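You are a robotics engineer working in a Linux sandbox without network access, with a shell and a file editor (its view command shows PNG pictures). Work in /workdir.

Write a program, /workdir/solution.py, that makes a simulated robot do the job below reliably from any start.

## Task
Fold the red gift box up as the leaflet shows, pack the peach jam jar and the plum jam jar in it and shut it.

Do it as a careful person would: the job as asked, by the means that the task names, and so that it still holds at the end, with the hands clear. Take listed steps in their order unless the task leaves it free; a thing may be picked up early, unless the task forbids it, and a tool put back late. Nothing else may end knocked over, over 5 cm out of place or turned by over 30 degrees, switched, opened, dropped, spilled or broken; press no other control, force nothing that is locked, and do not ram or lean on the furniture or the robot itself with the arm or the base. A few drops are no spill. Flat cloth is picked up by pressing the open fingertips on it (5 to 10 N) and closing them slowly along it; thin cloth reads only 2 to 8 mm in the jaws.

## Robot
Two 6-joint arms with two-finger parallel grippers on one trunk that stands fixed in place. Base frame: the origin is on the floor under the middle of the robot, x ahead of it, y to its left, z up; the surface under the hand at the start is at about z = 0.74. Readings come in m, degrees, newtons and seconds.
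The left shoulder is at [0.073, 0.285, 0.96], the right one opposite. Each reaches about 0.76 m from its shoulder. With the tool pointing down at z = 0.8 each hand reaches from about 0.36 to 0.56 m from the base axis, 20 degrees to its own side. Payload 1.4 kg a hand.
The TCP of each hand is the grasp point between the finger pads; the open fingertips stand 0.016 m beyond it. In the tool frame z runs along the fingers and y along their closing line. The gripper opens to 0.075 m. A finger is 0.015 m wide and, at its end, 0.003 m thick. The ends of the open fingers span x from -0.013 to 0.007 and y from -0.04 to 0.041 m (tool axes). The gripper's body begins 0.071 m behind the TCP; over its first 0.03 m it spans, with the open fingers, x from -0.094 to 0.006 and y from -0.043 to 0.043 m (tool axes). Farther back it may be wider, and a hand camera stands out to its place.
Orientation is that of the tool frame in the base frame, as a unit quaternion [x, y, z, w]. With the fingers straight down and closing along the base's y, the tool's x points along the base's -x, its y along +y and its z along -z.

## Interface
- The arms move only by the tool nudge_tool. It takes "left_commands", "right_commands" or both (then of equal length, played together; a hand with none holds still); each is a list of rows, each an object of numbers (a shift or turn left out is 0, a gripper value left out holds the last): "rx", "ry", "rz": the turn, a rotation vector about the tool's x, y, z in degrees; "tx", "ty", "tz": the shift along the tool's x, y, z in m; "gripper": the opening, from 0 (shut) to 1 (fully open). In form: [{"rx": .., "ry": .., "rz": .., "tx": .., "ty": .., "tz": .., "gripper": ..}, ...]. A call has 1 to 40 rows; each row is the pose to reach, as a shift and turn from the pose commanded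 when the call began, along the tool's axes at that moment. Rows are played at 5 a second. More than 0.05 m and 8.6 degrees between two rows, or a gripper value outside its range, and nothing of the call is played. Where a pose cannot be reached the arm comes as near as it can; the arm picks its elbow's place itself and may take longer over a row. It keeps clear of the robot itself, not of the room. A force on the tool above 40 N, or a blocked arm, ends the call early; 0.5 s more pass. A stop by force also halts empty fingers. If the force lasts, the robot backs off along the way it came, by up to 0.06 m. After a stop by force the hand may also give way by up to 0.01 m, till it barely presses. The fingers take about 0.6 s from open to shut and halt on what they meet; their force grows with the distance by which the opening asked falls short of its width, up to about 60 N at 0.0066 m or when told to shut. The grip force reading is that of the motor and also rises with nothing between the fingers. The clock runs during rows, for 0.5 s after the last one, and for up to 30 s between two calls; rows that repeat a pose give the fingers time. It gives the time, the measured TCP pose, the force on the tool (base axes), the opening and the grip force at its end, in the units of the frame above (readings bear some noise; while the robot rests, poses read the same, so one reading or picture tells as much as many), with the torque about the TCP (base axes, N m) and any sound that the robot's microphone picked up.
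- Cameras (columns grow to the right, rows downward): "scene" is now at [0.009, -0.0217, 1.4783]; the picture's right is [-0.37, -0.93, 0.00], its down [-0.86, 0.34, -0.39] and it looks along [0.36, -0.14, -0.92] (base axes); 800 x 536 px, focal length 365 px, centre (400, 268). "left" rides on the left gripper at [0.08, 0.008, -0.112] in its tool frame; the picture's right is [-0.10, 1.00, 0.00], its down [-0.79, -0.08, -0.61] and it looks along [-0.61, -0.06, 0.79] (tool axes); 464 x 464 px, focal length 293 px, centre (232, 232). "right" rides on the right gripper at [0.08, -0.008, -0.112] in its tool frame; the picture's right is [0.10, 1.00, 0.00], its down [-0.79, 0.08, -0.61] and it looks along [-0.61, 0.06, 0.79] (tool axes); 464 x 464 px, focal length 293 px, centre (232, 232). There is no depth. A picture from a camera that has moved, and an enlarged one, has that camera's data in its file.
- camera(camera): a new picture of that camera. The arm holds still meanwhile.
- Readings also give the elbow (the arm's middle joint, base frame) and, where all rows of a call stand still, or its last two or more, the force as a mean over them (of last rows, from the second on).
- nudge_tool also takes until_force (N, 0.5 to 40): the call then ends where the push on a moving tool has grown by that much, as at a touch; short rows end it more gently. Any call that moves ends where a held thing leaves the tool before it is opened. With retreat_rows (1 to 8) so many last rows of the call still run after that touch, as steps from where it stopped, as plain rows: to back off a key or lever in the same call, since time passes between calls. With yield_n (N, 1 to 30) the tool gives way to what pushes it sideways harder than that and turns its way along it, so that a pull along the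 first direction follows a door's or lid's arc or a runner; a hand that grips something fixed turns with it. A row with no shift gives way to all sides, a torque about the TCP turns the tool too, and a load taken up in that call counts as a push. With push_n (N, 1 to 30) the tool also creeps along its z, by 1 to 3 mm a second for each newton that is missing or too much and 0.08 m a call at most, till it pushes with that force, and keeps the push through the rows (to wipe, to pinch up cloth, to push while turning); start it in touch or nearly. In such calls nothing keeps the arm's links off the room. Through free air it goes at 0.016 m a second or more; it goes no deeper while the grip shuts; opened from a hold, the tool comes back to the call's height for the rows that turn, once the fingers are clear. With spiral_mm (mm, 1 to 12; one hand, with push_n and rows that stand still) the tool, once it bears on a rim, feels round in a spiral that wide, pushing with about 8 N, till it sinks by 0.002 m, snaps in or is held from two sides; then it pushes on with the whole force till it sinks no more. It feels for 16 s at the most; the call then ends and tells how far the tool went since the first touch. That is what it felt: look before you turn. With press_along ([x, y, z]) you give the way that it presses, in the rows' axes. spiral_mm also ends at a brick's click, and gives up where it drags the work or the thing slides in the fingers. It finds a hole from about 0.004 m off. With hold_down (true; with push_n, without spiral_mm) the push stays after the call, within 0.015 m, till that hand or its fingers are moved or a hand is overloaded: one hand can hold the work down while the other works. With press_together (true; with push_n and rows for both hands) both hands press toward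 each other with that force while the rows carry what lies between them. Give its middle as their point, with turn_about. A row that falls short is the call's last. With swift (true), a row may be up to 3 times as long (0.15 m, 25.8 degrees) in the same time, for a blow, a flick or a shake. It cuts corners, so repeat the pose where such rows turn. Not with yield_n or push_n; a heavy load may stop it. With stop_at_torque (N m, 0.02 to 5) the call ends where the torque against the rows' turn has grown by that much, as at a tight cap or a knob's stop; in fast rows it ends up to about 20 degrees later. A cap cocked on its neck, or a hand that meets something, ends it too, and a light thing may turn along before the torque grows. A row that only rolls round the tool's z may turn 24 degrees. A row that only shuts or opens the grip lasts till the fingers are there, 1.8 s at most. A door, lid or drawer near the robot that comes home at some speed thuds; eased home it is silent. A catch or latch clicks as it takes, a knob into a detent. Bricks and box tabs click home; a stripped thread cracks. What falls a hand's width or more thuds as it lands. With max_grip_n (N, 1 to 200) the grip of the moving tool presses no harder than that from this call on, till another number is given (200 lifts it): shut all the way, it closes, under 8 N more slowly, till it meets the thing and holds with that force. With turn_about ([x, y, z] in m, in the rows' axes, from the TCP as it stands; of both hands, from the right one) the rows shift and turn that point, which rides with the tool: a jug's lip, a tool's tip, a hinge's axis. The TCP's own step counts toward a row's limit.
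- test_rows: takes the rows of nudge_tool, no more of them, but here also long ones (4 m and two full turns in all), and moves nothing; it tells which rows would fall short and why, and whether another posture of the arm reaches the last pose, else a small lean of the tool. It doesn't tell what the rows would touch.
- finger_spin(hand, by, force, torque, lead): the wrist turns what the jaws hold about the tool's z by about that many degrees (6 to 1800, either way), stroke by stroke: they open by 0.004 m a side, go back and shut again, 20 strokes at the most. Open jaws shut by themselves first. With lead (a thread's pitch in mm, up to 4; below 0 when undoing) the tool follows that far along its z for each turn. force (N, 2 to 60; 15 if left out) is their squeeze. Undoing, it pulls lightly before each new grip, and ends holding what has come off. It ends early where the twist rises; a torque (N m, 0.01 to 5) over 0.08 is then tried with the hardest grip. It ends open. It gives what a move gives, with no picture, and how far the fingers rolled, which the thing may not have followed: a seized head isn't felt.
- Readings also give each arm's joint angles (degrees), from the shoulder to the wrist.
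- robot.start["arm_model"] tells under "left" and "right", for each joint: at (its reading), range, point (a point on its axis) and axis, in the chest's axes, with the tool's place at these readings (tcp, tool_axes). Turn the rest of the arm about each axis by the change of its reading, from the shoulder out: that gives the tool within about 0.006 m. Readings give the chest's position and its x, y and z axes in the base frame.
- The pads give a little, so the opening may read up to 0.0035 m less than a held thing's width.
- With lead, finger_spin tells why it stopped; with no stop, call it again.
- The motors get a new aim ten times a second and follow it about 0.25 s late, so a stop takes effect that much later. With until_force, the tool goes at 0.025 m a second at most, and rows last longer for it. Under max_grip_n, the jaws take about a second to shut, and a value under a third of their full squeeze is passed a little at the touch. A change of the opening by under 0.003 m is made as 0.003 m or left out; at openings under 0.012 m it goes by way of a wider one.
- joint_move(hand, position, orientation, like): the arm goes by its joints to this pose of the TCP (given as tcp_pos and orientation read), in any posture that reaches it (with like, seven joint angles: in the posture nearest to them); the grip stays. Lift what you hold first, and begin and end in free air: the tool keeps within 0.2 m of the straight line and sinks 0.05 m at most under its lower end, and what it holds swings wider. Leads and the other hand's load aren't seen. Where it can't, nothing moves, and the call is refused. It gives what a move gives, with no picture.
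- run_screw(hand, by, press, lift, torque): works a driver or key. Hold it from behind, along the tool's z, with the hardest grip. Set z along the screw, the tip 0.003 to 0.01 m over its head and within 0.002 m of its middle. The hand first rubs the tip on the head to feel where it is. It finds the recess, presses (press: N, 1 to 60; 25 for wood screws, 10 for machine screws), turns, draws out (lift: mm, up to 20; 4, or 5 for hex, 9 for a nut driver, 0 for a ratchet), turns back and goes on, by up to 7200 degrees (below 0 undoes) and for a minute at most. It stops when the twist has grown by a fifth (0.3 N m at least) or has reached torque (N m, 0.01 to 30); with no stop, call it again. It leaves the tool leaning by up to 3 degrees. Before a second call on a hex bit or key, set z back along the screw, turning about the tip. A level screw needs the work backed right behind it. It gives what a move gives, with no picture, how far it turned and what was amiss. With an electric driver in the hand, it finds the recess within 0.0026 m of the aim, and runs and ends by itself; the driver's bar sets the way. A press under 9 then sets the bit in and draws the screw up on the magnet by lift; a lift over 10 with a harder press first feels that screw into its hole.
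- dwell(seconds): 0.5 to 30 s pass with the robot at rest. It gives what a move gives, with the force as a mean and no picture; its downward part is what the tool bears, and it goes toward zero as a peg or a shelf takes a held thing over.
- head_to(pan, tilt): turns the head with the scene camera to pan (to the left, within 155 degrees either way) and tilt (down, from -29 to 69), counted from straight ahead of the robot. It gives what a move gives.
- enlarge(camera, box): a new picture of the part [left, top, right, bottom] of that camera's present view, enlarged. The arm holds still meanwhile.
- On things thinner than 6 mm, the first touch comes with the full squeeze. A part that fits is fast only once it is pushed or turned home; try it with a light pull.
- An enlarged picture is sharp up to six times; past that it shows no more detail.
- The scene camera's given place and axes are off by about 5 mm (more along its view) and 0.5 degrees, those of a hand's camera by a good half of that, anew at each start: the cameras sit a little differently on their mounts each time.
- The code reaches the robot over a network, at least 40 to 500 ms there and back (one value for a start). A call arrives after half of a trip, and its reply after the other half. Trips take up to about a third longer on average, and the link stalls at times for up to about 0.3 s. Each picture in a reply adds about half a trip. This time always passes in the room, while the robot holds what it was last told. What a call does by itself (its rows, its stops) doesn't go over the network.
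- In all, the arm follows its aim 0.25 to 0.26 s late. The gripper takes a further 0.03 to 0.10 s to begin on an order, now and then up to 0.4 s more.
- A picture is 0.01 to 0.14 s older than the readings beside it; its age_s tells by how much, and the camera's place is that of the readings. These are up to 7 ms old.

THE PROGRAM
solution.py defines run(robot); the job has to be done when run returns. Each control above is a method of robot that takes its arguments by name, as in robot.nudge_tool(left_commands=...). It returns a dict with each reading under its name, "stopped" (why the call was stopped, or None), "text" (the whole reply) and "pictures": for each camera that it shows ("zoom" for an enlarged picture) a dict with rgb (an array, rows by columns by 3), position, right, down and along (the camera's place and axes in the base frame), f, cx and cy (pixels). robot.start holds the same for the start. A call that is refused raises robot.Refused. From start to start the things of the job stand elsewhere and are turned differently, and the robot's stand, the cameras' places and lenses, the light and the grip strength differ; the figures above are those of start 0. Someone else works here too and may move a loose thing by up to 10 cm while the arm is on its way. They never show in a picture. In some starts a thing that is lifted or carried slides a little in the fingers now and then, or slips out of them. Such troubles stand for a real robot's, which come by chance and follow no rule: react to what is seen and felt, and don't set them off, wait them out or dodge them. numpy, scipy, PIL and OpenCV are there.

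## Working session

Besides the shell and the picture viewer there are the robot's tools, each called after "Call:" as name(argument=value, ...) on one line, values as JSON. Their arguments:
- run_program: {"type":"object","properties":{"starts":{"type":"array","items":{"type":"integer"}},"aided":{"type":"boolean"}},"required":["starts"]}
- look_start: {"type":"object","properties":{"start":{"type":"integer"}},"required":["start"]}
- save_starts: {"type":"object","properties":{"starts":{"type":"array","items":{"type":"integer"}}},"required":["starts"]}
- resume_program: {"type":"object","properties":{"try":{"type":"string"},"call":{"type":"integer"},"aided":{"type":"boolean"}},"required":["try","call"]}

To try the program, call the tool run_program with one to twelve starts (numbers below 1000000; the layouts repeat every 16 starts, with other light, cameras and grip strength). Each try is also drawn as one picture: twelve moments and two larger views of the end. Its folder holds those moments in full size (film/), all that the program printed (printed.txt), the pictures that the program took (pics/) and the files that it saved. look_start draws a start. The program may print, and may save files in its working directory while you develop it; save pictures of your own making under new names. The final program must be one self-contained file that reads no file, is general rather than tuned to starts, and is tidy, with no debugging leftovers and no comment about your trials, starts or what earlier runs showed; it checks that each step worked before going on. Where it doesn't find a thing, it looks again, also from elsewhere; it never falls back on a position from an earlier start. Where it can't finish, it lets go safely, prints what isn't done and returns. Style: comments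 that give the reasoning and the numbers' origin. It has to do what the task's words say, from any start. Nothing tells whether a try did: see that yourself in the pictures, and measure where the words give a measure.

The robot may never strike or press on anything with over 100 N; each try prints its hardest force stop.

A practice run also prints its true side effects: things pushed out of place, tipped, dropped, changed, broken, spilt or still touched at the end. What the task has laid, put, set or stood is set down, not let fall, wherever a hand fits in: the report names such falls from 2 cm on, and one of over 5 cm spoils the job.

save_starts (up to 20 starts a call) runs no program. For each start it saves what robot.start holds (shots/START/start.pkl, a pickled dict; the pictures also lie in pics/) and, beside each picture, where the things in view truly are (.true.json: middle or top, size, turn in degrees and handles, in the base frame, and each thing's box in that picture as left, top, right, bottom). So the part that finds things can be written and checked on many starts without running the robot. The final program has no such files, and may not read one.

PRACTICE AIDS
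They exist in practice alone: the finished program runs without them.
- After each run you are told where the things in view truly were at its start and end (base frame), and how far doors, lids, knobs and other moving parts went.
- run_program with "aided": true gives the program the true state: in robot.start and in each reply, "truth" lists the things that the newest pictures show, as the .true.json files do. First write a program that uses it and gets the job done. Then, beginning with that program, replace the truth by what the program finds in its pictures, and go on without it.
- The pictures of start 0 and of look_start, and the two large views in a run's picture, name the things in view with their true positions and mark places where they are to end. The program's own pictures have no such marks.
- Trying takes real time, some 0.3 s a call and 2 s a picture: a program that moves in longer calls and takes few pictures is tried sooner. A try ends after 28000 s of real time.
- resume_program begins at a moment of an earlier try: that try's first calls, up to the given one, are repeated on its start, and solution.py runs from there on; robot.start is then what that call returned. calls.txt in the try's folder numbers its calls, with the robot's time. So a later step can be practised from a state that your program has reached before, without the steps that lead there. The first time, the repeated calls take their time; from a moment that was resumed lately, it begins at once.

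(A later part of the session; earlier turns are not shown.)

```bash
cd /workdir && cat dev/steps.py
```

```text
# ---------------------------------------------------------------- ways of touching the card

def leaning(camera, toward, lean):
    """Tool axes for a hand whose wrist leans toward a level direction."""
    return turn(cross(Z, toward), lean) @ upright(camera)


def heel(R, opening=0.0):
    """How far the lowest corner of the fingertips (11 by 3 mm each) lies below their middle."""
    return 5.5 * abs(R[2, 0]) + (3 + opening / 2) * abs(R[2, 1])


def hands_along(direction):
    """Both hands, first the one on whose side this direction points."""
    return ('left', 'right') if direction[1] > 0 else ('right', 'left')


def stances(n):
    """Ways for a hand to press on the card while its wrist leaves room for the other one."""
    own = -Y * SIDE[n]
    out = [turn(Z, -a * SIDE[n]) @ own for a in (40, 10, -20)]
    return ([(leaning(o, o, 32), 40) for o in out] + [(leaning(-X, own, 30), 0)]
            + [(leaning(o, o, 20), 40) for o in out] + [(leaning(-X, own, 15), 0)])


def brace(b, n, spot, R, opening, force=16):
    """Pins the blank to the table."""
    rest = Pose(spot + Z * (CARD + heel(R, opening)), R, opening)
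    b.travel(n, rest.but(Z * 25))
    b.go(n, [rest.but(Z * 5), rest.but(-Z, force=-2 * Z), rest.but(force=-force * Z)], step=6)
    show(b, n, 'brace')


def unbrace(b, n):
    free = b.arms[n].aim.but(force=(0, 0, 0))
    b.go(n, [free, free.but(Z * 30)], step=25)


def braced(b, n, poses, **options):
    """Moves one hand while the bracing one resists 40 % of its level push.

    The table's friction takes the rest. Without that share the soft bracing arm would give way.
    """
    hold = b.arms[OTHER[n]].aim
    poses = [row[0] for row in b.arms[n].rows(poses, options.pop('step', 12), 7)]
    b.move({n: poses, OTHER[n]: [hold.but(force=hold.force * Z - 0.4 * p.force * (1, 1, 0)) for p in poses]},
           step=48, deg=8.4, **options)


def steadied(b, n, poses, share, **options):
    """Moves one hand while the other one, which has the work in its grip, resists that push."""
    hold = b.arms[OTHER[n]].aim
    poses = [row[0] for row in b.arms[n].rows(poses, 12, 7)]
    b.move({n: poses, OTHER[n]: [hold.but(force=-share * p.force, lever=p.p - hold.p) for p in poses]},
           step=48, deg=8.4, **options)


def crease_moment(name, angle):
    """N mm to bend a crease: it yields at 13 degrees, with 1.15 for each mm of its length."""
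    return 1.15 * np.ptp(OUTLINE[PANEL[name]] @ AXIS[PANEL[name]][:2]) * min(angle / 13, 1)


def swung(axis, angle):
    """The directions along a panel, away from its crease, and of its inner face."""
    along = cross(Z, axis) * cosd(angle) + Z * sind(angle)
    return along, cross(axis, along)


def lift_edge(b, n, name, crease, width, camera, pitch, push):
    """Raises a flat panel by friction on its edge, far enough for the crease to keep a gap.

    One pad, down on the table, pushes the edge toward the crease and carries it up some 30 degrees.
    A lean of 10 degrees keeps the other finger above the card.
    """
    axis = b.box.R @ AXIS[PANEL[name]]
    out = cross(Z, axis)
    R = turn(axis, -10) @ leaning(camera, camera, pitch)
    pad = R[:, 1] * np.sign(R[:, 1] @ out) * 20

    def at(angle, gap=0.0, up=0.0, push=0.0, down=0.0):
        along, inward = swung(axis, angle)
        force = inward * crease_moment(name, angle) / width * (push > 0) - along * push - Z * down
        return Pose(crease + along * width + out * gap + Z * (heel(R) + up) - pad, R, 40, force)

    b.travel(n, at(0, 7, 20))
    b.go(n, [at(0, 7, 4)] + [at(0, 7, -1, down=1.5)] * 2, step=5)
    felt = np.clip(b.arms[n].p[2] - at(0).p[2], -3, 5)
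    braced(b, n, [at(0, 0, felt, f, 2) for f in np.linspace(1, push, 8)] + [at(0, 0, felt, push, 1)]
           + [at(a, 0, felt, push) for a in range(0, 39, 2)] + [at(38, 0, felt, push)])
    show(b, n, 'lifted')
    braced(b, n, [at(a, 0, felt, f) for a, f in zip((30, 22, 16, 14), np.linspace(push, 0, 5)[1:])] + [at(14, 10, 12)])
    show(b, n, 'let go')


def fold_over(b, n, name, crease, width, camera, pitch, most, press):
    """Wedges the shut fingers under a raised edge and folds the panel right over.

    The fingers lean 30 degrees all the way: first their back carries the edge, pushing it toward
    the crease so that it cannot slide off; from 60 degrees on their tip pushes the panel's face.
    """
    box, axis = b.box, b.box.R @ AXIS[PANEL[name]]
    R = turn(axis, -30) @ leaning(camera, camera, pitch)
    ahead = turn(axis, -30) @ -Z
    under = cross(axis, ahead)

    def at(angle, gap=0.0, force=0.0):
        along, inward = swung(axis, angle)
        edge = crease + Z * CARD / 2 + along * width - inward * CARD / 2
        if angle < 60:
            p = edge + ahead * 16 + under * (4.6 + gap)
        else:
            p = edge - along * 16 - inward * (gap + 3 * abs(inward @ under))
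        p[2] = max(p[2], TABLE + heel(R))
        return Pose(p, R, 0, force * (inward - along * np.interp(angle, (25, 60, 110), (1.2, 0.25, 0))),
                    box.folded({name: angle}))

    start = max(box[name], 8)
    b.travel(n, at(start, 14).but(Z * 25))
    b.go(n, [at(start, 14), at(start), at(start, force=1.5)], step=8)
    bend = crease_moment(name, 90) / (width - 12)
    braced(b, n, [at(a, 0, np.interp(a, (0, 13, 130, most), (0, bend, bend, press * 0.7)))
                  for a in np.arange(start + 4, most, 6)] + [at(most, 0, press)] * 3)
    show(b, n, 'flat')
    rest = rest_angle(most)
    back = [at(a, 0, bend * (a - rest) / (most - rest)) for a in np.arange(most - 10, rest, -12)]
    braced(b, n, back + [at(rest, 6), at(rest, 12).but(Z * 30, box=box.folded({name: rest}))])
    show(b, n, 'rest')


def astride(box, name, u, v, side, pitch):
    """The fingertips at a point of a standing panel, one on each face, the wrist leaning along it."""
    camera = side * cross(Z, level(box.axes(name)[:, 2]))
    return Pose(box.at(u, v, CARD / 2, name), leaning(camera, camera, pitch))


def pinch(b, n, pose, opening=30, depth=45, grip=50):
    b.travel(n, pose.back(depth, opening))
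    b.go(n, [pose.but(opening=opening)], step=12)
    b.go(n, [pose] * 3, max_grip_n=grip)
    show(b, n, 'pinched')


def unpinch(b, n, opening=26, back=50):
    held = b.arms[n].aim
    b.go(n, [held.but(force=held.force / 2)] + [held.back(0, opening)] * 3 + [held.back(back, opening)],
         max_grip_n=200)


def carried(grip, before, after, force=(0, 0, 0), on='floor'):
    """The pose of a hand that holds a panel fast while the box goes from one state to another."""
    (R0, t0), (R1, t1) = ((box.axes(on), box.at(0, 0, 0, on)) for box in (before, after))
    Q = R1 @ R0.T
    return Pose(t1 + Q @ (grip.p - t0), Q @ grip.R, grip.opening, force, after)


# ---------------------------------------------------------------- moving things about

def fitted(b, box):
    """The box moved toward the robot as far as is needed to keep it off the leaflet."""
    over = max(box.corners()[:, 0].max() - (b.room - 10), 0)
    return box.placed(box.t[0] - over, box.t[1], box.yaw)


def slide(b, x, y, yaw):
    """Slides the blank to a place by a panel that stands already, in as many grips as it takes."""

    def stroke(share, name, u, v, n, side, pitch):
        box = b.box
        grip = astride(box, name, u, v, side, pitch)
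        change = np.array([goal.t[0] - box.t[0], y - box.t[1], wrap(yaw - box.yaw)])
        count = int(np.abs(change * share / (25, 25, 6)).max()) + 2
        states = [fitted(b, box.placed(*(np.array([*box.t[:2], box.yaw]) + change * f)))
                  for f in np.linspace(0, share, count + 1)[1:]]
        pinch(b, n, grip)
        b.go(n, [carried(grip, box, state) for state in states] * 1, step=15, deg=4)
        show(b, n, 'slid')
        unpinch(b, n)
        b.park(n)

    for _ in range(5):
        goal = fitted(b, b.box.placed(x, y, yaw))
        if np.linalg.norm(goal.t - b.box.t) < 15 and abs(wrap(yaw - b.box.yaw)) < 5:
            return
        handles = [('front', u, -100) for u in (45, -45) if b.box['front'] > 70]
        handles += [(side + ' back ear', 118 * s, 88) for side, s in SIDE.items()
                    if b.box[side + ' back ear'] > 70 and not handles]
        b.first(stroke, [(share, *handle, n, side, pitch) for share in (1, 0.6, 0.3) for pitch in (0, 15, -15, 30)
                         for handle in handles for n in hands_along(b.box.at(*handle[1:], 0, handle[0]))
                         for side in (1, -1)])
        look(b)
    raise Failed('the blank could not be brought to its place')


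def shift_jar(b, name, goal):
    """Sets a jar aside, carrying it just clear of the flat card."""

    def carry(n, heading, pitch):
        camera = turn(Z, heading) @ -X
        R = leaning(camera, camera, pitch)
        start = b.jars[name]
        grip = Pose(start + Z * 12, R, 75)
        b.travel(n, grip.back(60))
        b.jars = {k: p for k, p in b.jars.items() if k != name}
        b.go(n, [grip], step=12)
        b.go(n, [grip.but(opening=0)] * 3, max_grip_n=25)
        show(b, n, 'jar')
        held = grip.but(opening=54)
        b.go(n, [p.but(opening=0) for p in (held.but(Z * 12), held.but(goal - start + Z * 12), held.but(goal - start))],
             step=15)
        down = grip.but(goal - start)
        b.go(n, [down] * 3 + [down.back(60)], max_grip_n=200)
        b.jars = {**b.jars, name: goal}

    n = hands_along(goal)[0]
    b.first(carry, [(n, heading, pitch) for pitch in (0, 15, -15, 30) for heading in (0, 45, -45, 90, -90)])
    b.park(n)


def clear_jars(b):
    for name, place in b.jars.items():
        aside = np.array([330, np.sign(place[1]) * 450, TABLE])
        if np.linalg.norm(place - aside) > 40:
            shift_jar(b, name, aside)


# ---------------------------------------------------------------- the creases

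def raise_panel(b, name, places, width, hold, push, most, press):
    """Lifts a flat panel's edge and folds it over, so that it springs back to upright.

    places are pairs of a point on the crease and a point for the other hand to press on.
    """
    axis = b.box.R @ AXIS[PANEL[name]]
    postures = [(s * axis, pitch) for pitch in (0, 8, -8, 16, -16, 24) for s in (1, -1)]

    def work(spot, anchor, n, R, opening):
        crease = b.box.at(*spot)
        brace(b, OTHER[n], b.box.at(*anchor), R, opening, hold)
        if b.box[name] < 6:
            b.first(lambda *posture: lift_edge(b, n, name, crease, width, *posture, push), postures)
            b.box = b.box.folded({name: 10})
            glance(b, name)
        if b.box[name] >= 6:
            b.first(lambda *posture: fold_over(b, n, name, crease, width, *posture, most, press), postures)
        else:
            b.go(n, [b.arms[n].aim.but(Z * 30)])
        unbrace(b, OTHER[n])
        b.park(n, OTHER[n])

    hands = hands_along(b.box.at(*places[0][0]) + cross(Z, axis) * width - b.box.at(*places[0][1]))
    b.first(work, [(*place, n, *stance) for n in hands for place in places for stance in stances(OTHER[n])])
    look(b)


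def raise_back_ear(b, side):
    s, name = SIDE[side], side + ' back ear'
    for attempt in range(4):
        if b.box[name] > 84:
            return
        raise_panel(b, name, [((90 * s, 82), (u * s, 85)) for u in (-30, -70)], 52, 16, 7 + attempt, 174, 7)
    raise Failed('the %s would not stand up' % name)


def raise_front(b):
    near = -np.sign(b.box.U[0])
    for attempt in range(4):
        if b.box['front'] > 85:
            return
        raise_panel(b, 'front', [((u * near, -56.5), (w * near, 20)) for u, w in ((25, 25), (50, 0))],
                    68, 19, 10.5, 166, 16 + 2 * attempt)
    raise Failed('the front wall would not stand up')


def turn_front_ear(b, side):
    """Creases a front ear in the air: it is pinched and rolled round its upright hinge."""
    s, name = SIDE[side], side + ' front ear'

    def roll(n, most, facing):
        start = b.box
        box = start.folded({'front': 90})   # the upright fingers draw the wall upright
        grip = astride(box, name, 135 * s, -98, facing * s, 0)
        rest = rest_angle(most) if most > 100 else box[name] + rest_angle(most - box[name])
        pinch(b, n, grip, 34)
        angles = [*np.arange(box[name], most, 7), most, most]
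        b.go(n, [carried(grip, box, box.folded({name: a}), on=name) for a in angles], deg=8.3)
        show(b, n, 'rolled')
        b.go(n, [carried(grip, box, box.folded({name: a}), on=name) for a in [*np.arange(most, rest, -7), rest]], deg=8.3)
        unbrace(b, OTHER[n])
        unpinch(b, n, 20)
        b.box = start.folded({name: rest})
        show(b, n, 'rest')

    def work(most, n, hold, R, opening):
        brace(b, OTHER[n], b.box.at(*hold), R, opening, 12)
        b.first(lambda facing: roll(n, most, facing), [(1,), (-1,)])
        b.park(n, OTHER[n])

    for _ in range(4):
        if b.box[name] > 82:
            return
        b.first(work, [(most, side, hold, *stance) for most in (170, 90, 60, 50, 40) if most > b.box[name] + 40
                       for hold in ((-60 * s, 90), (-60 * s, 170), (-150 * s, 0)) for stance in stances(OTHER[side])[:3]])
        look(b)
    raise Failed('the %s would not stay in' % name)


def raise_back(b, x):
    """Cranks the back wall up by its ears, hand over hand, and keeps hold of it.

    The wall cannot be folded over like the front one, since the lid hangs on it, so it would not
    stay up. A hand turns with its ear, up to a pitch of 50 degrees. The wall is left 2 degrees
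    short of upright, so that the wings clear the side walls as these are rolled in.
    """

    def stage(n, pitch, holder):
        box, name = b.box, n + ' back ear'
        grip = astride(box, name, 122 * SIDE[n], 96.5, SIDE[n], pitch)
        most = min(box['back'] + 50 - pitch, 88)
        pinch(b, n, grip, 28)
        if holder:
            b.go(n, [grip.but(force=-3 * Z)])
            unpinch(b, holder)
            b.park(holder)
        shift = np.clip(x - box.t[0], -60, 60)
        states = [box.placed(box.t[0] + shift * f, box.t[1], box.yaw).folded({'back': box['back'] + (most - box['back']) * f})
                  for f in np.linspace(0, 1, 12)]
        b.go(n, [carried(grip, box, fitted(b, state), -6 * Z, 'back') for state in states])
        show(b, n, 'cranked %.0f' % most)

    n, holder = 'right', None
    while b.box['back'] < 84:
        b.first(stage, [(n, pitch, holder) for pitch in range(int(max(-16, b.box['back'] - 44)), 40, 4)])
        n, holder = OTHER[n], n
        look(b)
    return holder


def roll_side(b, n):
    """Rolls a side wall up and over the ears till its tabs click, and keeps hold of it.

    The other hand holds the box and tips it, so that the fingers get under the flat wall. One
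    fingertip then raises the wall and leads the inner wall over the top and down, while the other
    finger keeps the outer wall from springing back. At last the jaws squeeze both together.
    """
    s, m, box = SIDE[n], OTHER[n], b.box
    out, axis = box.U * s, -box.V * s
    hold = b.arms[m].aim

    def work(pitch, steep):
        def at(u, z, lean, opening, force=(0, 0, 0), angles=None):
            """The pose that has the inner finger's tip at this place."""
            late = np.interp(sum(angles[1:]), (40, 130), (0, 1)) if angles else 0
            R = turn(axis, -lean) @ leaning(-box.V, -box.V, pitch + (45 - pitch) * late)
            apart = R[:, 1] * np.sign(R[:, 1] @ out) * (opening / 2 + 1.5)
            state = box.folded(dict(zip((n + ' outer', n + ' top', n + ' inner'), angles))) if angles else None
            return Pose(box.at(u * s, 8 + 26 * late, z) + apart, R, opening, force, state)

        def leading(outer, over, lean, opening=None):
            """The inner fingertip on the inner wall, which is turned by over from the outer one."""
            angles = (outer, min(over, 90), max(over - 90, 0))
            state = box.folded(dict(zip((n + ' outer', n + ' top', n + ' inner'), angles)))
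            face = state.axes(n + ' inner')[:, 2]
            reach = 42
            tip = state.at((168 + reach) * s, 8, 0, n + ' inner') - face * (1.5 + 5.5 * sind(pitch) * abs(face[2]))
            u, _, z = box.R.T @ (tip - box.t) * (s, 1, 1)
            if opening is None:
                opening = max((96.3 - u) / cosd(lean) - 3, 0)
            force = np.interp(over, (10, 25), (1.2, 3))
            return at(u, z, lean, opening, face * force, angles)

        def wedging(outer):
            """The wall's free edge on the back of the shut fingers, 25 mm from their tips."""
            u = 93.3 + 141 * cosd(outer) - 25 * sind(steep) + 4.5 * cosd(steep)
            z = 141 * sind(outer) - 25 * cosd(steep) - 4.5 * sind(steep)
            return at(u, max(z, 7), steep, 0, -out * 1.0 + Z * 0.6, (outer, 0, 0))

        tipped = box.turned(turn(axis, 5.5), box.at(-93.3 * s, 0))
        b.go(m, [carried(hold, box, tipped, -3 * Z)], deg=2)
        b.travel(n, at(256, 30, steep, 0))
        b.go(n, [at(252, 7, steep, 0), at(220, 7, steep, 0), wedging(12).but(force=(0, 0, 0))], step=8)
        show(b, n, 'under')
        b.go(m, [carried(hold, box, box.folded({n + ' outer': 12}), -8 * Z)], deg=2)
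        show(b, n, 'level')
        for part in ([wedging(a) for a in range(14, 90 - steep, 6)],
                     [leading(a, 8, 30, 0) for a in range(95 - steep, 91, 6)],
                     [leading(90, a, 28, np.interp(a, (10, 50), (0, 70))) for a in range(10, 51, 10)],
                     [leading(90, a, 28, np.interp(a, (80, 100), (70, 56))) for a in range(60, 101, 10)],
                     [leading(90, a, np.interp(a, (100, 150), (28, 0))) for a in range(109, 131, 7)],
                     [leading(90, a, np.interp(a, (100, 150), (28, 0))) for a in range(137, 173, 7)]):
            b.go(n, part, step=10, max_grip_n=60)
            show(b, n, 'roll %s' % [round(part[-1].box[n + k]) for k in (' outer', ' top', ' inner')])
        clamp = at(88.4, 28, 0, 0, angles=(90, 90, 90))
        b.go(n, [clamp] * 5, max_grip_n=60)
        show(b, n, 'clamped')
        b.go(n, [clamp] * 4, max_grip_n=6)
        show(b, n, 'loose')
        press = box.V * 0.25 - Z
        for z, f, lever in ((6, 5, 20), (12, 6, 20), (14, 12, 70), (15, 18, 80), (16, 24, 80)):
            b.go(n, [clamp.but(-Z * z, force=press * f, lever=-clamp.R[:, 2] * lever)] * 3, touch=PALM)
            show(b, n, 'press %d' % f)
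        zoom(b, box.at(60 * s, 0, 40), 120)
        b.go(n, [clamp.but(-Z * 12, lever=0)] * 2 + [clamp.but(-Z * 8, 14)] * 3, touch=PALM)
        b.go(n, [clamp.but(-Z * 8)] * 4, max_grip_n=60)
        show(b, n, 'held')

    b.first(work, [(pitch, steep) for pitch in (26, 30, 22, 35) for steep in (40, 32)])


def seat_wall(b, n):
    """Presses on a side wall's top, which drives its tabs fully into their slots."""

    def work(pitch, lean):
        box = b.box
        R = turn(box.V * SIDE[n], lean) @ leaning(-box.V, -box.V, pitch)
        brace(b, n, box.at(88.5 * SIDE[n], -10, 68), R, 0, 12)
        unbrace(b, n)

    b.first(work, [(pitch, lean) for lean in (8, 0) for pitch in (15, 22, 30)])
    b.park(n)


# ---------------------------------------------------------------- packing and shutting

def pack_jar(b, name, n):
    """Sets a jar into this hand's half of the box. The hand leans back from the standing lid."""

    def carry(pitch, heading):
        box, start = b.box, b.jars[name]
        camera = turn(Z, heading * SIDE[n]) @ -X
        grip = Pose(start + Z * 15, leaning(camera, camera, pitch), 75)
        down = Pose(box.at(31 * SIDE[n], 0, CARD + 15), leaning(-box.V, -box.V, pitch))
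        b.travel(n, grip.back(60))
        b.jars = {k: p for k, p in b.jars.items() if k != name}
        b.go(n, [grip], step=12)
        b.go(n, [grip.but(opening=0)] * 3, max_grip_n=30)
        show(b, n, 'jar')
        beside = down.but(box.U * SIDE[n] * 150 - box.V * 30 + Z * 10)
        b.go(n, [grip.but(Z * 13, 0), beside], step=20, deg=5)
        show(b, n, 'beside')
        b.go(n, [beside.but(Z * 72), down.but(Z * 82), down.but(Z * 82)], step=18)
        show(b, n, 'above')
        b.go(n, [down.but(Z * 8), down.but(Z * 4), down.but(-Z, force=-2 * Z), down.but(-Z, force=-2 * Z)], step=12)
        show(b, n, 'down')
        b.go(n, [down.but(opening=63)] * 3 + [down.but(Z * 70 - box.V * 15, 63)], step=15, max_grip_n=200)
        show(b, n, 'out')

    b.first(carry, [(pitch, heading) for pitch in (26, 32, 38) for heading in (0, -30, 30, -60)])
    b.park(n)


def on_face(box, name, u, v, R, opening, finger, force=0.0):
    """The pose that has one fingertip, the one toward finger, on a panel's outer face."""
    face = box.axes(name)[:, 2]
    tip = box.at(u, v, 0, name) - face * (5.5 * abs(R[:, 0] @ face) + 1.5 * abs(R[:, 1] @ face))
    return Pose(tip - R[:, 1] * np.sign(R[:, 1] @ finger) * (opening / 2 + 1.5), R, opening, face * force, box)


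def fork(box, name, u, v, R, margin, force):
    """One fingertip pushes a flap of the lid; the other one stays a margin behind the lid."""
    inward = box.axes('lid')[:, 2]
    shut = on_face(box, name, u, v, R, 0, inward)
    opening = max(((shut.p - box.at(0, 180, 0, 'lid')) @ inward + margin) / abs(R[:, 1] @ inward), 0)
    pose = on_face(box, name, u, v, R, opening, inward, force)
    return pose.but(force=pose.force - inward * min(pose.force @ inward, 0) * (margin < 3), box=box)


def from_side(box, n, steep, facing):
    """Tool axes for a hand that lies in the lid's plane and points inward and toward its hinge."""
    out, up, inward = (box.axes('lid') * (SIDE[n], 1, 1)).T
    ahead, closing = -out * cosd(steep) - up * sind(steep), inward * facing * SIDE[n]
    return np.c_[cross(closing, ahead), closing, ahead]


def fold_wing(b, n, steep, facing):
    """Leads a wing round its crease and clamps it flat on the lid."""
    s, name, box = SIDE[n], n + ' wing', b.box
    R, inward = from_side(box, n, steep, facing), box.axes('lid')[:, 2]

    def at(angle, force=2.6):
        pose = fork(box.folded({name: angle}), name, 127 * s, 190, R, np.interp(angle, (105, 135), (16, 0)), force)
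        return pose.but(inward * np.interp(angle, (0, 20, 90, 135), (0, 5, 5, 0)), box=pose.box)

    start = at(box[name], 0)
    b.travel(n, start.but(-inward * 16).back(45))
    b.go(n, [start.but(-inward * 16), start.but(-inward * 3)], step=12)
    for part in np.array_split(np.arange(box[name] + 5, 165, 6), 6):
        steadied(b, n, [at(a) for a in part], 0.8, max_grip_n=50)
        show(b, n, 'wing %.0f' % part[-1])
    steadied(b, n, [Pose(box.at(40 * s, 190, 5, 'lid'), R, 0, box=box.folded({name: 172}))] * 4, 0)
    show(b, n, 'wing flat')
    zoom(b, box.at(0, 56, 120), 170)


def lower_lid(b, angle, names):
    box = b.box
    states = [box.folded({'lid': a}) for a in np.linspace(box['lid'], angle, int((angle - box['lid']) / 4) + 2)[1:]]
    b.move({n: [carried(b.arms[n].aim, box, state, b.arms[n].aim.force, 'lid') for state in states] for n in names})


def free_wing(b, n):
    """Draws a hand out sideways; the wing springs into the box."""
    loose, out = b.arms[n].aim.but(opening=20, force=(0, 0, 0)), b.box.U * SIDE[n]
    b.go(n, [loose] * 2 + [loose.but(out * 75, box=b.box.folded({n + ' wing': 92}))], step=12, max_grip_n=200)
    show(b, n, 'wing free')


def shut_lid(b, n):
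    m = OTHER[n]
    postures = [(steep, facing) for steep in (30, 40, 20, 50) for facing in (-1, 1)]

    def hold(*posture):
        pinch(b, m, Pose(b.box.at(66 * SIDE[m], 205, CARD / 2, 'lid'), from_side(b.box, m, *posture)), 36, 70)

    def first_wing(*posture):
        fold_wing(b, n, *posture)
        unpinch(b, m, 32, 85)
        b.first(second_wing, postures)

    def second_wing(*posture):
        fold_wing(b, m, *posture)
        lower_lid(b, 47, SIDE)
        show(b, n, 'lowered')
        zoom(b, b.box.at(0, 0, 100), 170)
        free_wing(b, m)
        b.first(tuck, [(pitch, facing) for pitch in (15, 25, 0) for facing in (1, -1)])

    def tuck(pitch, facing):
        box, own = b.box, b.box.U * SIDE[m]
        R = turn(box.U, 18) @ leaning(own * facing, own, pitch)
        u = 42 * SIDE[m]

        def at(angle, force=4.6, margin=14):
            return fork(box.folded({'tuck': angle}), 'tuck', u, 273, R, margin, force)

        b.travel(m, at(0, 0).but(Z * 30))
        b.go(m, [at(0, 0).but(Z * 4)], step=10)
        for part in np.array_split(np.arange(6, 119, 7), 3):
            steadied(b, m, [at(a) for a in part], 1)
            show(b, m, 'tuck %.0f' % part[-1])
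        steadied(b, m, [at(118, 6)] * 2, 1)
        show(b, m, 'tuck stop')
        steadied(b, m, [at(116, 6, 7), at(116, 5, 4)] + [at(116, 0, 2).but(force=R[:, 2] * 2)] * 2, 0.5)
        show(b, m, 'forked')
        b.go(n, [b.arms[n].aim.but(force=(0, 0, 0))])
        zoom(b, b.box.at(0, 0, 100), 170)
        free_wing(b, n)
        lower_lid(b, 65, [m])
        show(b, m, 'tuck in')
        zoom(b, b.box.at(0, 0, 100), 170)
        b.go(m, [on_face(b.box.folded({'lid': a, 'tuck': 90 + (90 - a) * 0.7}), 'lid', u, 200, R, 66, box.V, f)
                 for a, f in ((66, 3), (68, 3), (72, 4), (77, 4), (82, 4), (86, 5), (90, 6), (90, 10), (90, 12), (90, 12))])
        show(b, m, 'pressed')
        zoom(b, b.box.at(0, 0, 70), 170)
        b.go(m, [b.arms[m].aim] * 10)
        show(b, m, 'pressed')
        unbrace(b, m)
        show(b, m, 'left')
        b.park()

    b.first(hold, [(steep, facing) for steep in (45, 35) for facing in (-1, 1)])
    b.first(first_wing, postures)
```

```bash
cd /workdir && cat dev/sight.py && cat dev/truth.py
```

```text
# ---------------------------------------------------------------- seeing the box
# The box is found by its silhouette first. Then the model's edges are drawn onto the places where
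# the picture's red ends, against the wood or against the brown cut edge of the card.

RED = 0.25       # (R - G) / (R + G): the wood has under 0.17, the card over 0.32
NEAREST = 190    # the robot's plate hides the table up to this x
CELL = 4.0       # of the top view
PLAN = np.dstack([*np.mgrid[0:960:CELL, -680:680:CELL], np.full((240, 340), TABLE + CARD)])
CARRIES = np.eye(len(PANELS), dtype=bool)
for _i in range(1, len(PANELS)):
    CARRIES[:, _i] |= CARRIES[:, PARENT[_i]]


def beyond(uv):
    """How far points, given for each panel, lie outside its outline."""
    return (uv @ SIDES[..., :2].transpose(0, 2, 1) - SIDES[:, None, :, 2]).max(2)


def edge_samples():
    """Points along all outlines and the tabs' slots: panel, place, direction, outward normal, is cut."""
    slots = [np.array([(84.2, 18), (88.6, 18), (88.6, 41), (84.2, 41)]) * (s, k) for s in (1, -1) for k in (1, -1)]
    rows = []
    for i, outline, sign in [(i, o, 1) for i, o in enumerate(OUTLINE)] + [(0, s, -1) for s in slots]:
        joined = [j for j in range(len(PANELS)) if PARENT[i] == j or PARENT[j] == i]
        for a, b, side in zip(outline, np.roll(outline, -1, 0), sides_of(outline)):
            count = int(np.linalg.norm(b - a) / 5)
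            for p in a + (b - a) * (np.arange(count)[:, None] + 0.5) / count:
                cut = beyond(p[None, None] + side[:2] * sign * 0.8)[joined].min() > 0
                if PANELS[i][0] != 'front' or abs(p[0]) > 13:   # not at the thumb notch
                    rows.append((i, *p, CARD / 2, *unit(b - a), 0, *side[:2] * sign, 0, cut))
    rows = np.array(rows)
    return rows[:, 0].astype(int), rows[:, 1:4], rows[:, 4:7], rows[:, 7:10], rows[:, 10] > 0


EDGE_PANEL, EDGE_POINT, EDGE_ALONG, EDGE_OUT, EDGE_CUT = edge_samples()


def given_frame(picture):
    axes = np.c_[picture['right'], picture['down'], picture['along']]
    return Rotation.from_matrix(axes).as_matrix(), np.array(picture['position']) * 1000


class View:
    """A picture, its camera's axes and place, and the part that the arms' balls leave free."""

    def __init__(self, picture, R, eye, balls=()):
        self.R, self.eye = R, eye
        self.f, self.middle = picture['f'], np.array([picture['cx'], picture['cy']]) - 0.5
        self.rgb = cv2.GaussianBlur(np.array(picture['rgb'], np.float32), (0, 0), 0.7)
        r, g, _ = self.rgb.transpose(2, 0, 1)
        self.red = (r - g) / (r + g + 12)
        self.free = np.pad(np.ones(np.subtract(r.shape, 6), np.float32), 3)
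        for middles, radii in balls:
            for px, z, c, radius in zip(*self.project(middles), middles, radii + 9):
                if z > radius and np.abs(px).max() < 9999:
                    size = self.f * radius * np.linalg.norm(c - eye) / z ** 2
                    cv2.circle(self.free, (int(px[0]), int(px[1])), int(size), 0, -1)

    def project(self, points):
        q = (points - self.eye) @ self.R
        return q[..., :2] / np.maximum(q[..., 2:], 1e-3) * self.f + self.middle, q[..., 2]

    def ray(self, px):
        return np.concatenate([(px - self.middle) / self.f, np.ones((*px.shape[:-1], 1))], -1) @ self.R.T

    def sample(self, image, px):
        px = np.clip(px, -9, 9999).astype(np.float32)
        return cv2.remap(image, px[..., 0], px[..., 1], cv2.INTER_LINEAR) if px.size else px[..., 0]

    def reach(self, box, points):
        """The share of the way to each point after which the line of sight meets the box."""
        R, t = box.frames()
        eye, ray = (self.eye - t[:, None]) @ R, (points - self.eye) @ R
        share = (CARD * (eye[..., 2] > CARD / 2) - eye[..., 2]) / (ray[..., 2] + 1e-9)
        inside = beyond(eye[..., :2] + share[..., None] * ray[..., :2]) < 0
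        return np.where(inside & (share > 0), share, np.inf).min(0)

    def edges(self, box, panels=None):
        """The edges that should show: panel, point, pixel, outward normal in the picture, depth."""
        i = np.flatnonzero(panels[EDGE_PANEL]) if panels is not None else np.arange(len(EDGE_PANEL))
        R, t = (a[EDGE_PANEL[i]] for a in box.frames())
        p, along, out = ((R @ a[i, :, None])[..., 0] for a in (EDGE_POINT, EDGE_ALONG, EDGE_OUT))
        sight = self.eye - p - t
        sight /= np.linalg.norm(sight, axis=1)[:, None]
        facing = (sight * R[..., 2]).sum(1)
        p = p + t + R[..., 2] * np.sign(facing)[:, None] * CARD / 2
        px, z = self.project(p)
        n = (self.project(p + along)[0] - px)[:, ::-1] * (1, -1)
        n *= (np.sign(((self.project(p + out)[0] - px) * n).sum(1)) / (np.linalg.norm(n, axis=1) + 1e-9))[:, None]
        cut = EDGE_CUT[i] & ((sight * out).sum(1) * CARD * self.f > 1.2 * z)
        ok = (z > 40) & (p[:, 0] > NEAREST) & (np.abs(facing) > 0.1) & (self.sample(self.free, px[None])[0] > 0.9)
        ok[ok] = self.reach(box, (p - out)[ok]) > 1 - 2 / z[ok]
        ok[ok] = cut[ok] | np.isinf(self.reach(box, self.eye + self.ray(px[ok] + n[ok] * 3)))
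        return EDGE_PANEL[i][ok], p[ok], px[ok], n[ok], z[ok]

    def offsets(self, px, n, reach):
        """How far along each normal the red ends, at the nearest such place; nan where it doesn't."""
        k = np.arange(-reach - 2, reach + 3)
        red = self.sample(self.red, px[:, None] + n[:, None] * k[:, None])
        drop = red[:, :-2] - red[:, 2:]
        before, peak, after = drop[:, :-2], drop[:, 1:-1], drop[:, 2:]
        found = (peak >= before) & (peak > after) & (peak > 0.06) & (red[:, :-4] > RED)
        place = k[2:-2] + np.clip((before - after) / np.minimum(before - 2 * peak + after, -1e-6), -1, 1) / 2
        place = np.where(found, place + 0.25, np.inf)   # the brighter wood eats into the red
        best = np.take_along_axis(place, np.abs(place).argmin(1)[:, None], 1)[:, 0]
        return np.where(np.isfinite(best), best, np.nan)

    def plan(self, image):
        """An image of this view laid onto the table, and where that is seen at a steep angle."""
        px, z = self.project(PLAN)
        steep = np.linalg.norm(PLAN - self.eye, axis=2) < 2.6 * (self.eye[2] - TABLE)
        return self.sample(image, px), (self.sample(self.free, px) > 0.9) & (z > 40) & steep & (PLAN[..., 0] > NEAREST)

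    def silhouette(self, box, corner, shape):
        """The box as it shows in a top view of this size, whose first cell lies at corner."""
        image = np.zeros(shape, np.float32)
        corners = box.corners()
        shadow = self.eye + (corners - self.eye) * ((TABLE - self.eye[2]) / (corners[:, 2:] - self.eye[2]))
        cells = np.round((shadow - corner)[:, 1::-1] / CELL * 16).astype(np.int32)
        for part in np.split(cells, np.cumsum([len(o) for o in OUTLINE])[:-1]):
            cv2.fillConvexPoly(image, part, 1, shift=4)
        return image

    def evidence(self):
        red, seen = self.plan(self.red)
        return (np.clip((red - RED) / 0.08, -1, 1) * seen).astype(np.float32)

    def search(self, box, far, yaws):
        """The box shifted by up to far and turned so that its silhouette covers the most red."""
        evidence, best = self.evidence(), (-np.inf, box)
        for yaw in yaws:
            trial = box.placed(*box.t[:2], box.yaw + yaw)
            score = cv2.filter2D(evidence, -1, self.silhouette(trial, box.t - 90 * CELL, (181, 181)),
                                 borderType=cv2.BORDER_CONSTANT)
            away = np.linalg.norm((PLAN - box.t)[..., :2], axis=2) / far
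            score = np.where(away < 1, score - 30 * (away ** 2 + (yaw / max(yaws)) ** 2), -np.inf)
            if score.max() > best[0]:
                best = score.max(), trial.placed(*PLAN.reshape(-1, 3)[score.argmax(), :2], trial.yaw)
        return best[1]


def fit(views, prior, spread, reaches=(12, 8, 5, 3, 2, 2)):
    """The box that suits the views' edges best, its information matrix, and the share of edges found.

    spread is how far it may lie from the prior: shift, turn and crease angles.
    """
    box, x, stiff = prior, np.zeros(len(spread)), np.diag(1 / np.square(spread))
    for reach in reaches:
        R, t = box.frames()
        axes, hinges = (R @ AXIS[..., None])[..., 0], (R @ HINGE[..., None])[..., 0] + t
        H, g, found = stiff, -stiff @ x, []
        for view in views:
            panel, p, px, n, z = view.edges(box)
            d = view.offsets(px, n, reach)
            found += list(np.abs(d) < 1.5)
            pull = (np.c_[n * view.f, ((view.middle - px) * n).sum(1)] / z[:, None]) @ view.R.T
            bend = (np.cross(p[:, None] - hinges, pull[:, None]) * axes).sum(2) * CARRIES[:, panel].T
            J = np.c_[pull, np.radians(np.cross(p - box.t, pull)), np.radians(bend[:, 1:])]
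            noise = max(0.8, reach / 3)
            weight = np.nan_to_num(1 / (noise ** 2 + d ** 2) / (1 + (d / noise / 3) ** 2)) / 4
            H, g = H + J.T @ (J * weight[:, None]), g + J.T @ (weight * np.nan_to_num(d))
        x = x + np.linalg.solve(H, g)
        box = Box(spin(x[3:6]) @ prior.R, prior.t + x[:3], prior.angles + np.r_[0, x[6:]])
    return box, H, np.mean(found) if found else 0.0


def ratio(a, b):
    return (a - b) / (a + b + 12)


def spot_jar(view, name, around, far):
    """Where a jar stands, within far of a place, and how wide its lid shows, as a share of the true width.

    The lids are orange and purple; wood and card lie between them in (G - B) / (G + B). The jar's
    side may have the same colour, so the middle is taken from the rim that faces away.
    """
    k = np.arange(-far, far + 1, 1 + far / 200)
    grid = np.dstack([*np.meshgrid(k, k, indexing='ij'), np.full((len(k), len(k)), JAR_HEIGHT)]) + around
    px = view.project(grid)[0]
    r, g, b = view.sample(view.rgb, px).transpose(2, 0, 1)
    if name == 'peach':
        lid, radius = (ratio(g, b) > 0.26) & (ratio(r, g) > 0.1), 26
    else:
        lid, radius = (ratio(g, b) < -0.06) & (r > g), 19
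    lid &= view.sample(view.free, px) > 0.9
    size = int(44 / (k[1] - k[0]))
    best = grid.reshape(-1, 3)[cv2.blur(np.float32(lid), (size, size)).argmax()]
    lid = cv2.medianBlur(np.uint8(lid), 3) > 0
    points = grid[lid & (np.linalg.norm(grid - best, axis=2) < radius + 28)]
    if len(points) < 20:
        return best, 0.0
    away = level(best - view.eye)
    across = cross(Z, away)
    end = np.percentile(points @ away, 99.5)
    low, high = np.percentile(points[points @ away > end - 1.4 * radius] @ across, (0.5, 99.5))
    return away * (end - (high - low) / 2) + across * (low + high) / 2 + Z * around[2], (high - low) / 2 / radius


def table_top(view):
    """The cells of the top view that show the table, and the least x of the leaflet behind it.

    Wood, card and jars are warm in colour; the leaflet, the walls and the floor are not.
    """
    warm, seen = view.plan(ratio(view.rgb[..., 0], view.rgb[..., 2]))
    wood = np.median(warm[seen & (np.abs(PLAN[..., 0] - 420) < 120) & (np.abs(PLAN[..., 1]) < 480)
                          & (view.plan(view.red)[0] < RED)])
    table = np.uint8(warm > 0.62 * wood)
    pale = cv2.morphologyEx(np.uint8(seen & (table == 0)), cv2.MORPH_OPEN, np.ones((3, 22)))
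    behind = PLAN[..., 0][(pale > 0) & (PLAN[..., 0] > 450) & (np.abs(PLAN[..., 1]) < 380)]
    return cv2.morphologyEx(table, cv2.MORPH_CLOSE, np.ones((25, 25))) > 0, behind.min(initial=800)


# ---------------------------------------------------------------- DEV: truth and log
import os, time, pickle
np.set_printoptions(precision=1, suppress=True, linewidth=200)
CAL={2:{'right':[-.8,-.35,-.2,1.1,-.29,2.1],'left':[.54,-.6,-.1,-.3,2.03,2.33]},13:{'right':[-.33,-.2,-.7,.75,.75,.58],'left':[.3,-2.3,2,-3.63,-.33,-1.53]}}
LOG=open('log.txt','w'); T0=time.time(); DRY=False; TRUE={}; ANG={}; FRESH=set()
def log(*a): print(*a,file=LOG); LOG.flush()
def trace(b,step,option,why):
    if '<lambda>' in step.__qualname__ and 'travel' in step.__qualname__: return
    if not why or (DRY and not b.rehearsing): log('   no' if why else 'FIT',step.__qualname__.replace('.<locals>',''),[o if isinstance(o,str) else np.round(o[:,2] if np.ndim(o)==2 else o,2).tolist() if isinstance(o,(int,float,tuple,np.ndarray,np.number)) else '.' for o in option],why or '')
def spy(b,r):
    FRESH.clear()
    for t in r.get('truth',[]):
        k=t['name'].replace('red gift box ',''); TRUE[k]=t
        if 'now' in t:
            k=k.replace('wall top','top').replace(' wall','').replace('lid wing','wing').replace(' flap',''); ANG[k]=t['now']; FRESH.add(k)
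    extra=[l for l in r.get('text','').split('\n') if l and not l.startswith(('left_','right_','chest','head','t:','left joints','right joints','stops so far'))]
    if extra and 'nudge' not in extra[0] and not r.get('pictures'): log('  TEXT',extra)
def angles(): return ' '.join('%s=%.0f'%(''.join(w[0] for w in k.split()).upper() if ' ' in k else k,ANG[k]) for k in sorted(FRESH) if abs(ANG[k])>1.6)
def show(b,n,tag=''):
    if b.rehearsing or DRY: return
    a=b.arms[n]; t=TRUE['red gift box']; L=b.box.R.T
    log(tag,n[0],'t%.0f'%b.reply['t'],'tip',L@(a.p-b.box.t),'err',L@(a.p-a.aim.p),'F',L@a.force,'w%.1f/%.0f'%(a.width,b.reply[n+'_grip_force']),'|',angles(),'| box',(L@(np.array(t['centre'])*1000-b.box.t))[:2].round(0),round(wrap(t['yaw']-b.box.yaw)),t['tilt'])
def from_truth(b):
    t=TRUE['red gift box']; c=np.array(t['centre'])*1000
    b.box=(b.box or Box(np.eye(3),(0,0,0))).placed(c[0],c[1],t['yaw']).folded(ANG)
def look(b):
    if b.rehearsing or DRY: return
    r=b.robot.camera(camera='scene'); b.scene=r['pictures']['scene']; spy(b,r); from_truth(b)
def zoom(b,P,half):
    if b.rehearsing or DRY: return
    c=b.scene; d=np.array(P)/1000-c['position']; z=d@c['along']
    x=d@c['right']/z*c['f']+c['cx']; y=d@c['down']/z*c['f']+c['cy']; h=half/1000/z*c['f']
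    spy(b,b.robot.enlarge(camera='scene',box=[int(max(0,x-h*1.49)),int(max(0,y-h)),int(min(800,x+h*1.49)),int(min(536,y+h))]))
def begin(robot,room=715):
    b=Bot(Counted(robot)); start=startno(); room=[590,780,720,620,720,760,625,670,750,600,740,710,770,720,690,680][start%16]
    for n,a in b.arms.items(): a.offsets=np.array(CAL.get(start,CAL[2])[n]); a.read(robot.start); a.settle()
    spy(b,robot.start); b.room=room
    if DRY: from_truth(b)
    b.park()
    if not DRY:
        b.anchor('left'); b.anchor('right'); b.robot.head_to(pan=0,tilt=60); look(b)
    b.jars={k.split()[0]:np.array([*(np.array(t['centre'][:2])*1000),TABLE]) for k,t in TRUE.items() if 'jar' in k}
    return b
def glance(b,name):
    if b.rehearsing or DRY: return
    if name in FRESH: b.box=b.box.folded({name:ANG[name]})
class Counted:
    def __init__(s,robot,n=0): s._r,s.n,s.start=robot,n,robot.start; s.Refused=getattr(robot,'Refused',Exception)
    def __getattr__(s,k):
        def f(**kw):
            r=getattr(s._r,k)(**kw); s.n+=1; return r
        return f
def startno(): return int(os.getcwd().split('start')[-1]) if 'start' in os.getcwd() else int(os.environ.get('ST',2))
def checkpoint(b,tag):
    if DRY: log('--',tag,b.box.t[:2].round(0),round(b.box.yaw),{k:round(b.box[k]) for k in PANEL if abs(b.box[k])>1}); return
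    d={k:v for k,v in vars(b).items() if k not in('robot','reply')}; os.makedirs('/workdir/dev/ck',exist_ok=True)
    pickle.dump(({k:([dict(vars(a),aim=vars(a.aim)) for a in v.values()] if k=='arms' else (v.R,v.t,v.angles) if k=='box' else v) for k,v in d.items()},b.robot.n,TRUE,ANG),open(f'/workdir/dev/ck/{startno()}_{tag}.pkl','wb'))
    log('CHECKPOINT',tag,os.path.basename(os.getcwd()),'call',b.robot.n,'t',b.reply['t'],'|',b.box.t[:2].round(0),round(b.box.yaw),angles())
def resume(robot,tag):
    d,n,t,a=pickle.load(open(f'/workdir/dev/ck/{startno()}_{tag}.pkl','rb')); b=Bot(Counted(robot,n)); TRUE.update(t); ANG.update(a)
    for k,v in d.items():
        if k=='arms':
            for arm,st in zip(b.arms.values(),v): vars(arm).update(st,aim=Pose(**st['aim']))
        else: setattr(b,k,Box(*v) if k=='box' else v)
    return b
def run(robot):
    if DRY: return main(robot)
    try: main(robot)
    except Exception as e:
        import traceback; log('ERROR',repr(e),[(f.name,f.lineno) for f in traceback.extract_tb(e.__traceback__) if f.name!='first'])
        robot.camera(camera='scene')
def stepwise(k):
    """dev: braced moves are played in pieces of k rows with a log line each"""
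    old=braced
    def f(b,n,poses,**o):
        for i in range(0,len(poses),k):
            old(b,n,poses[i:i+k],**o); show(b,n,'   . ff%s'%(b.box.R.T@b.arms[n].aim.force))
    globals()['braced']=f
```

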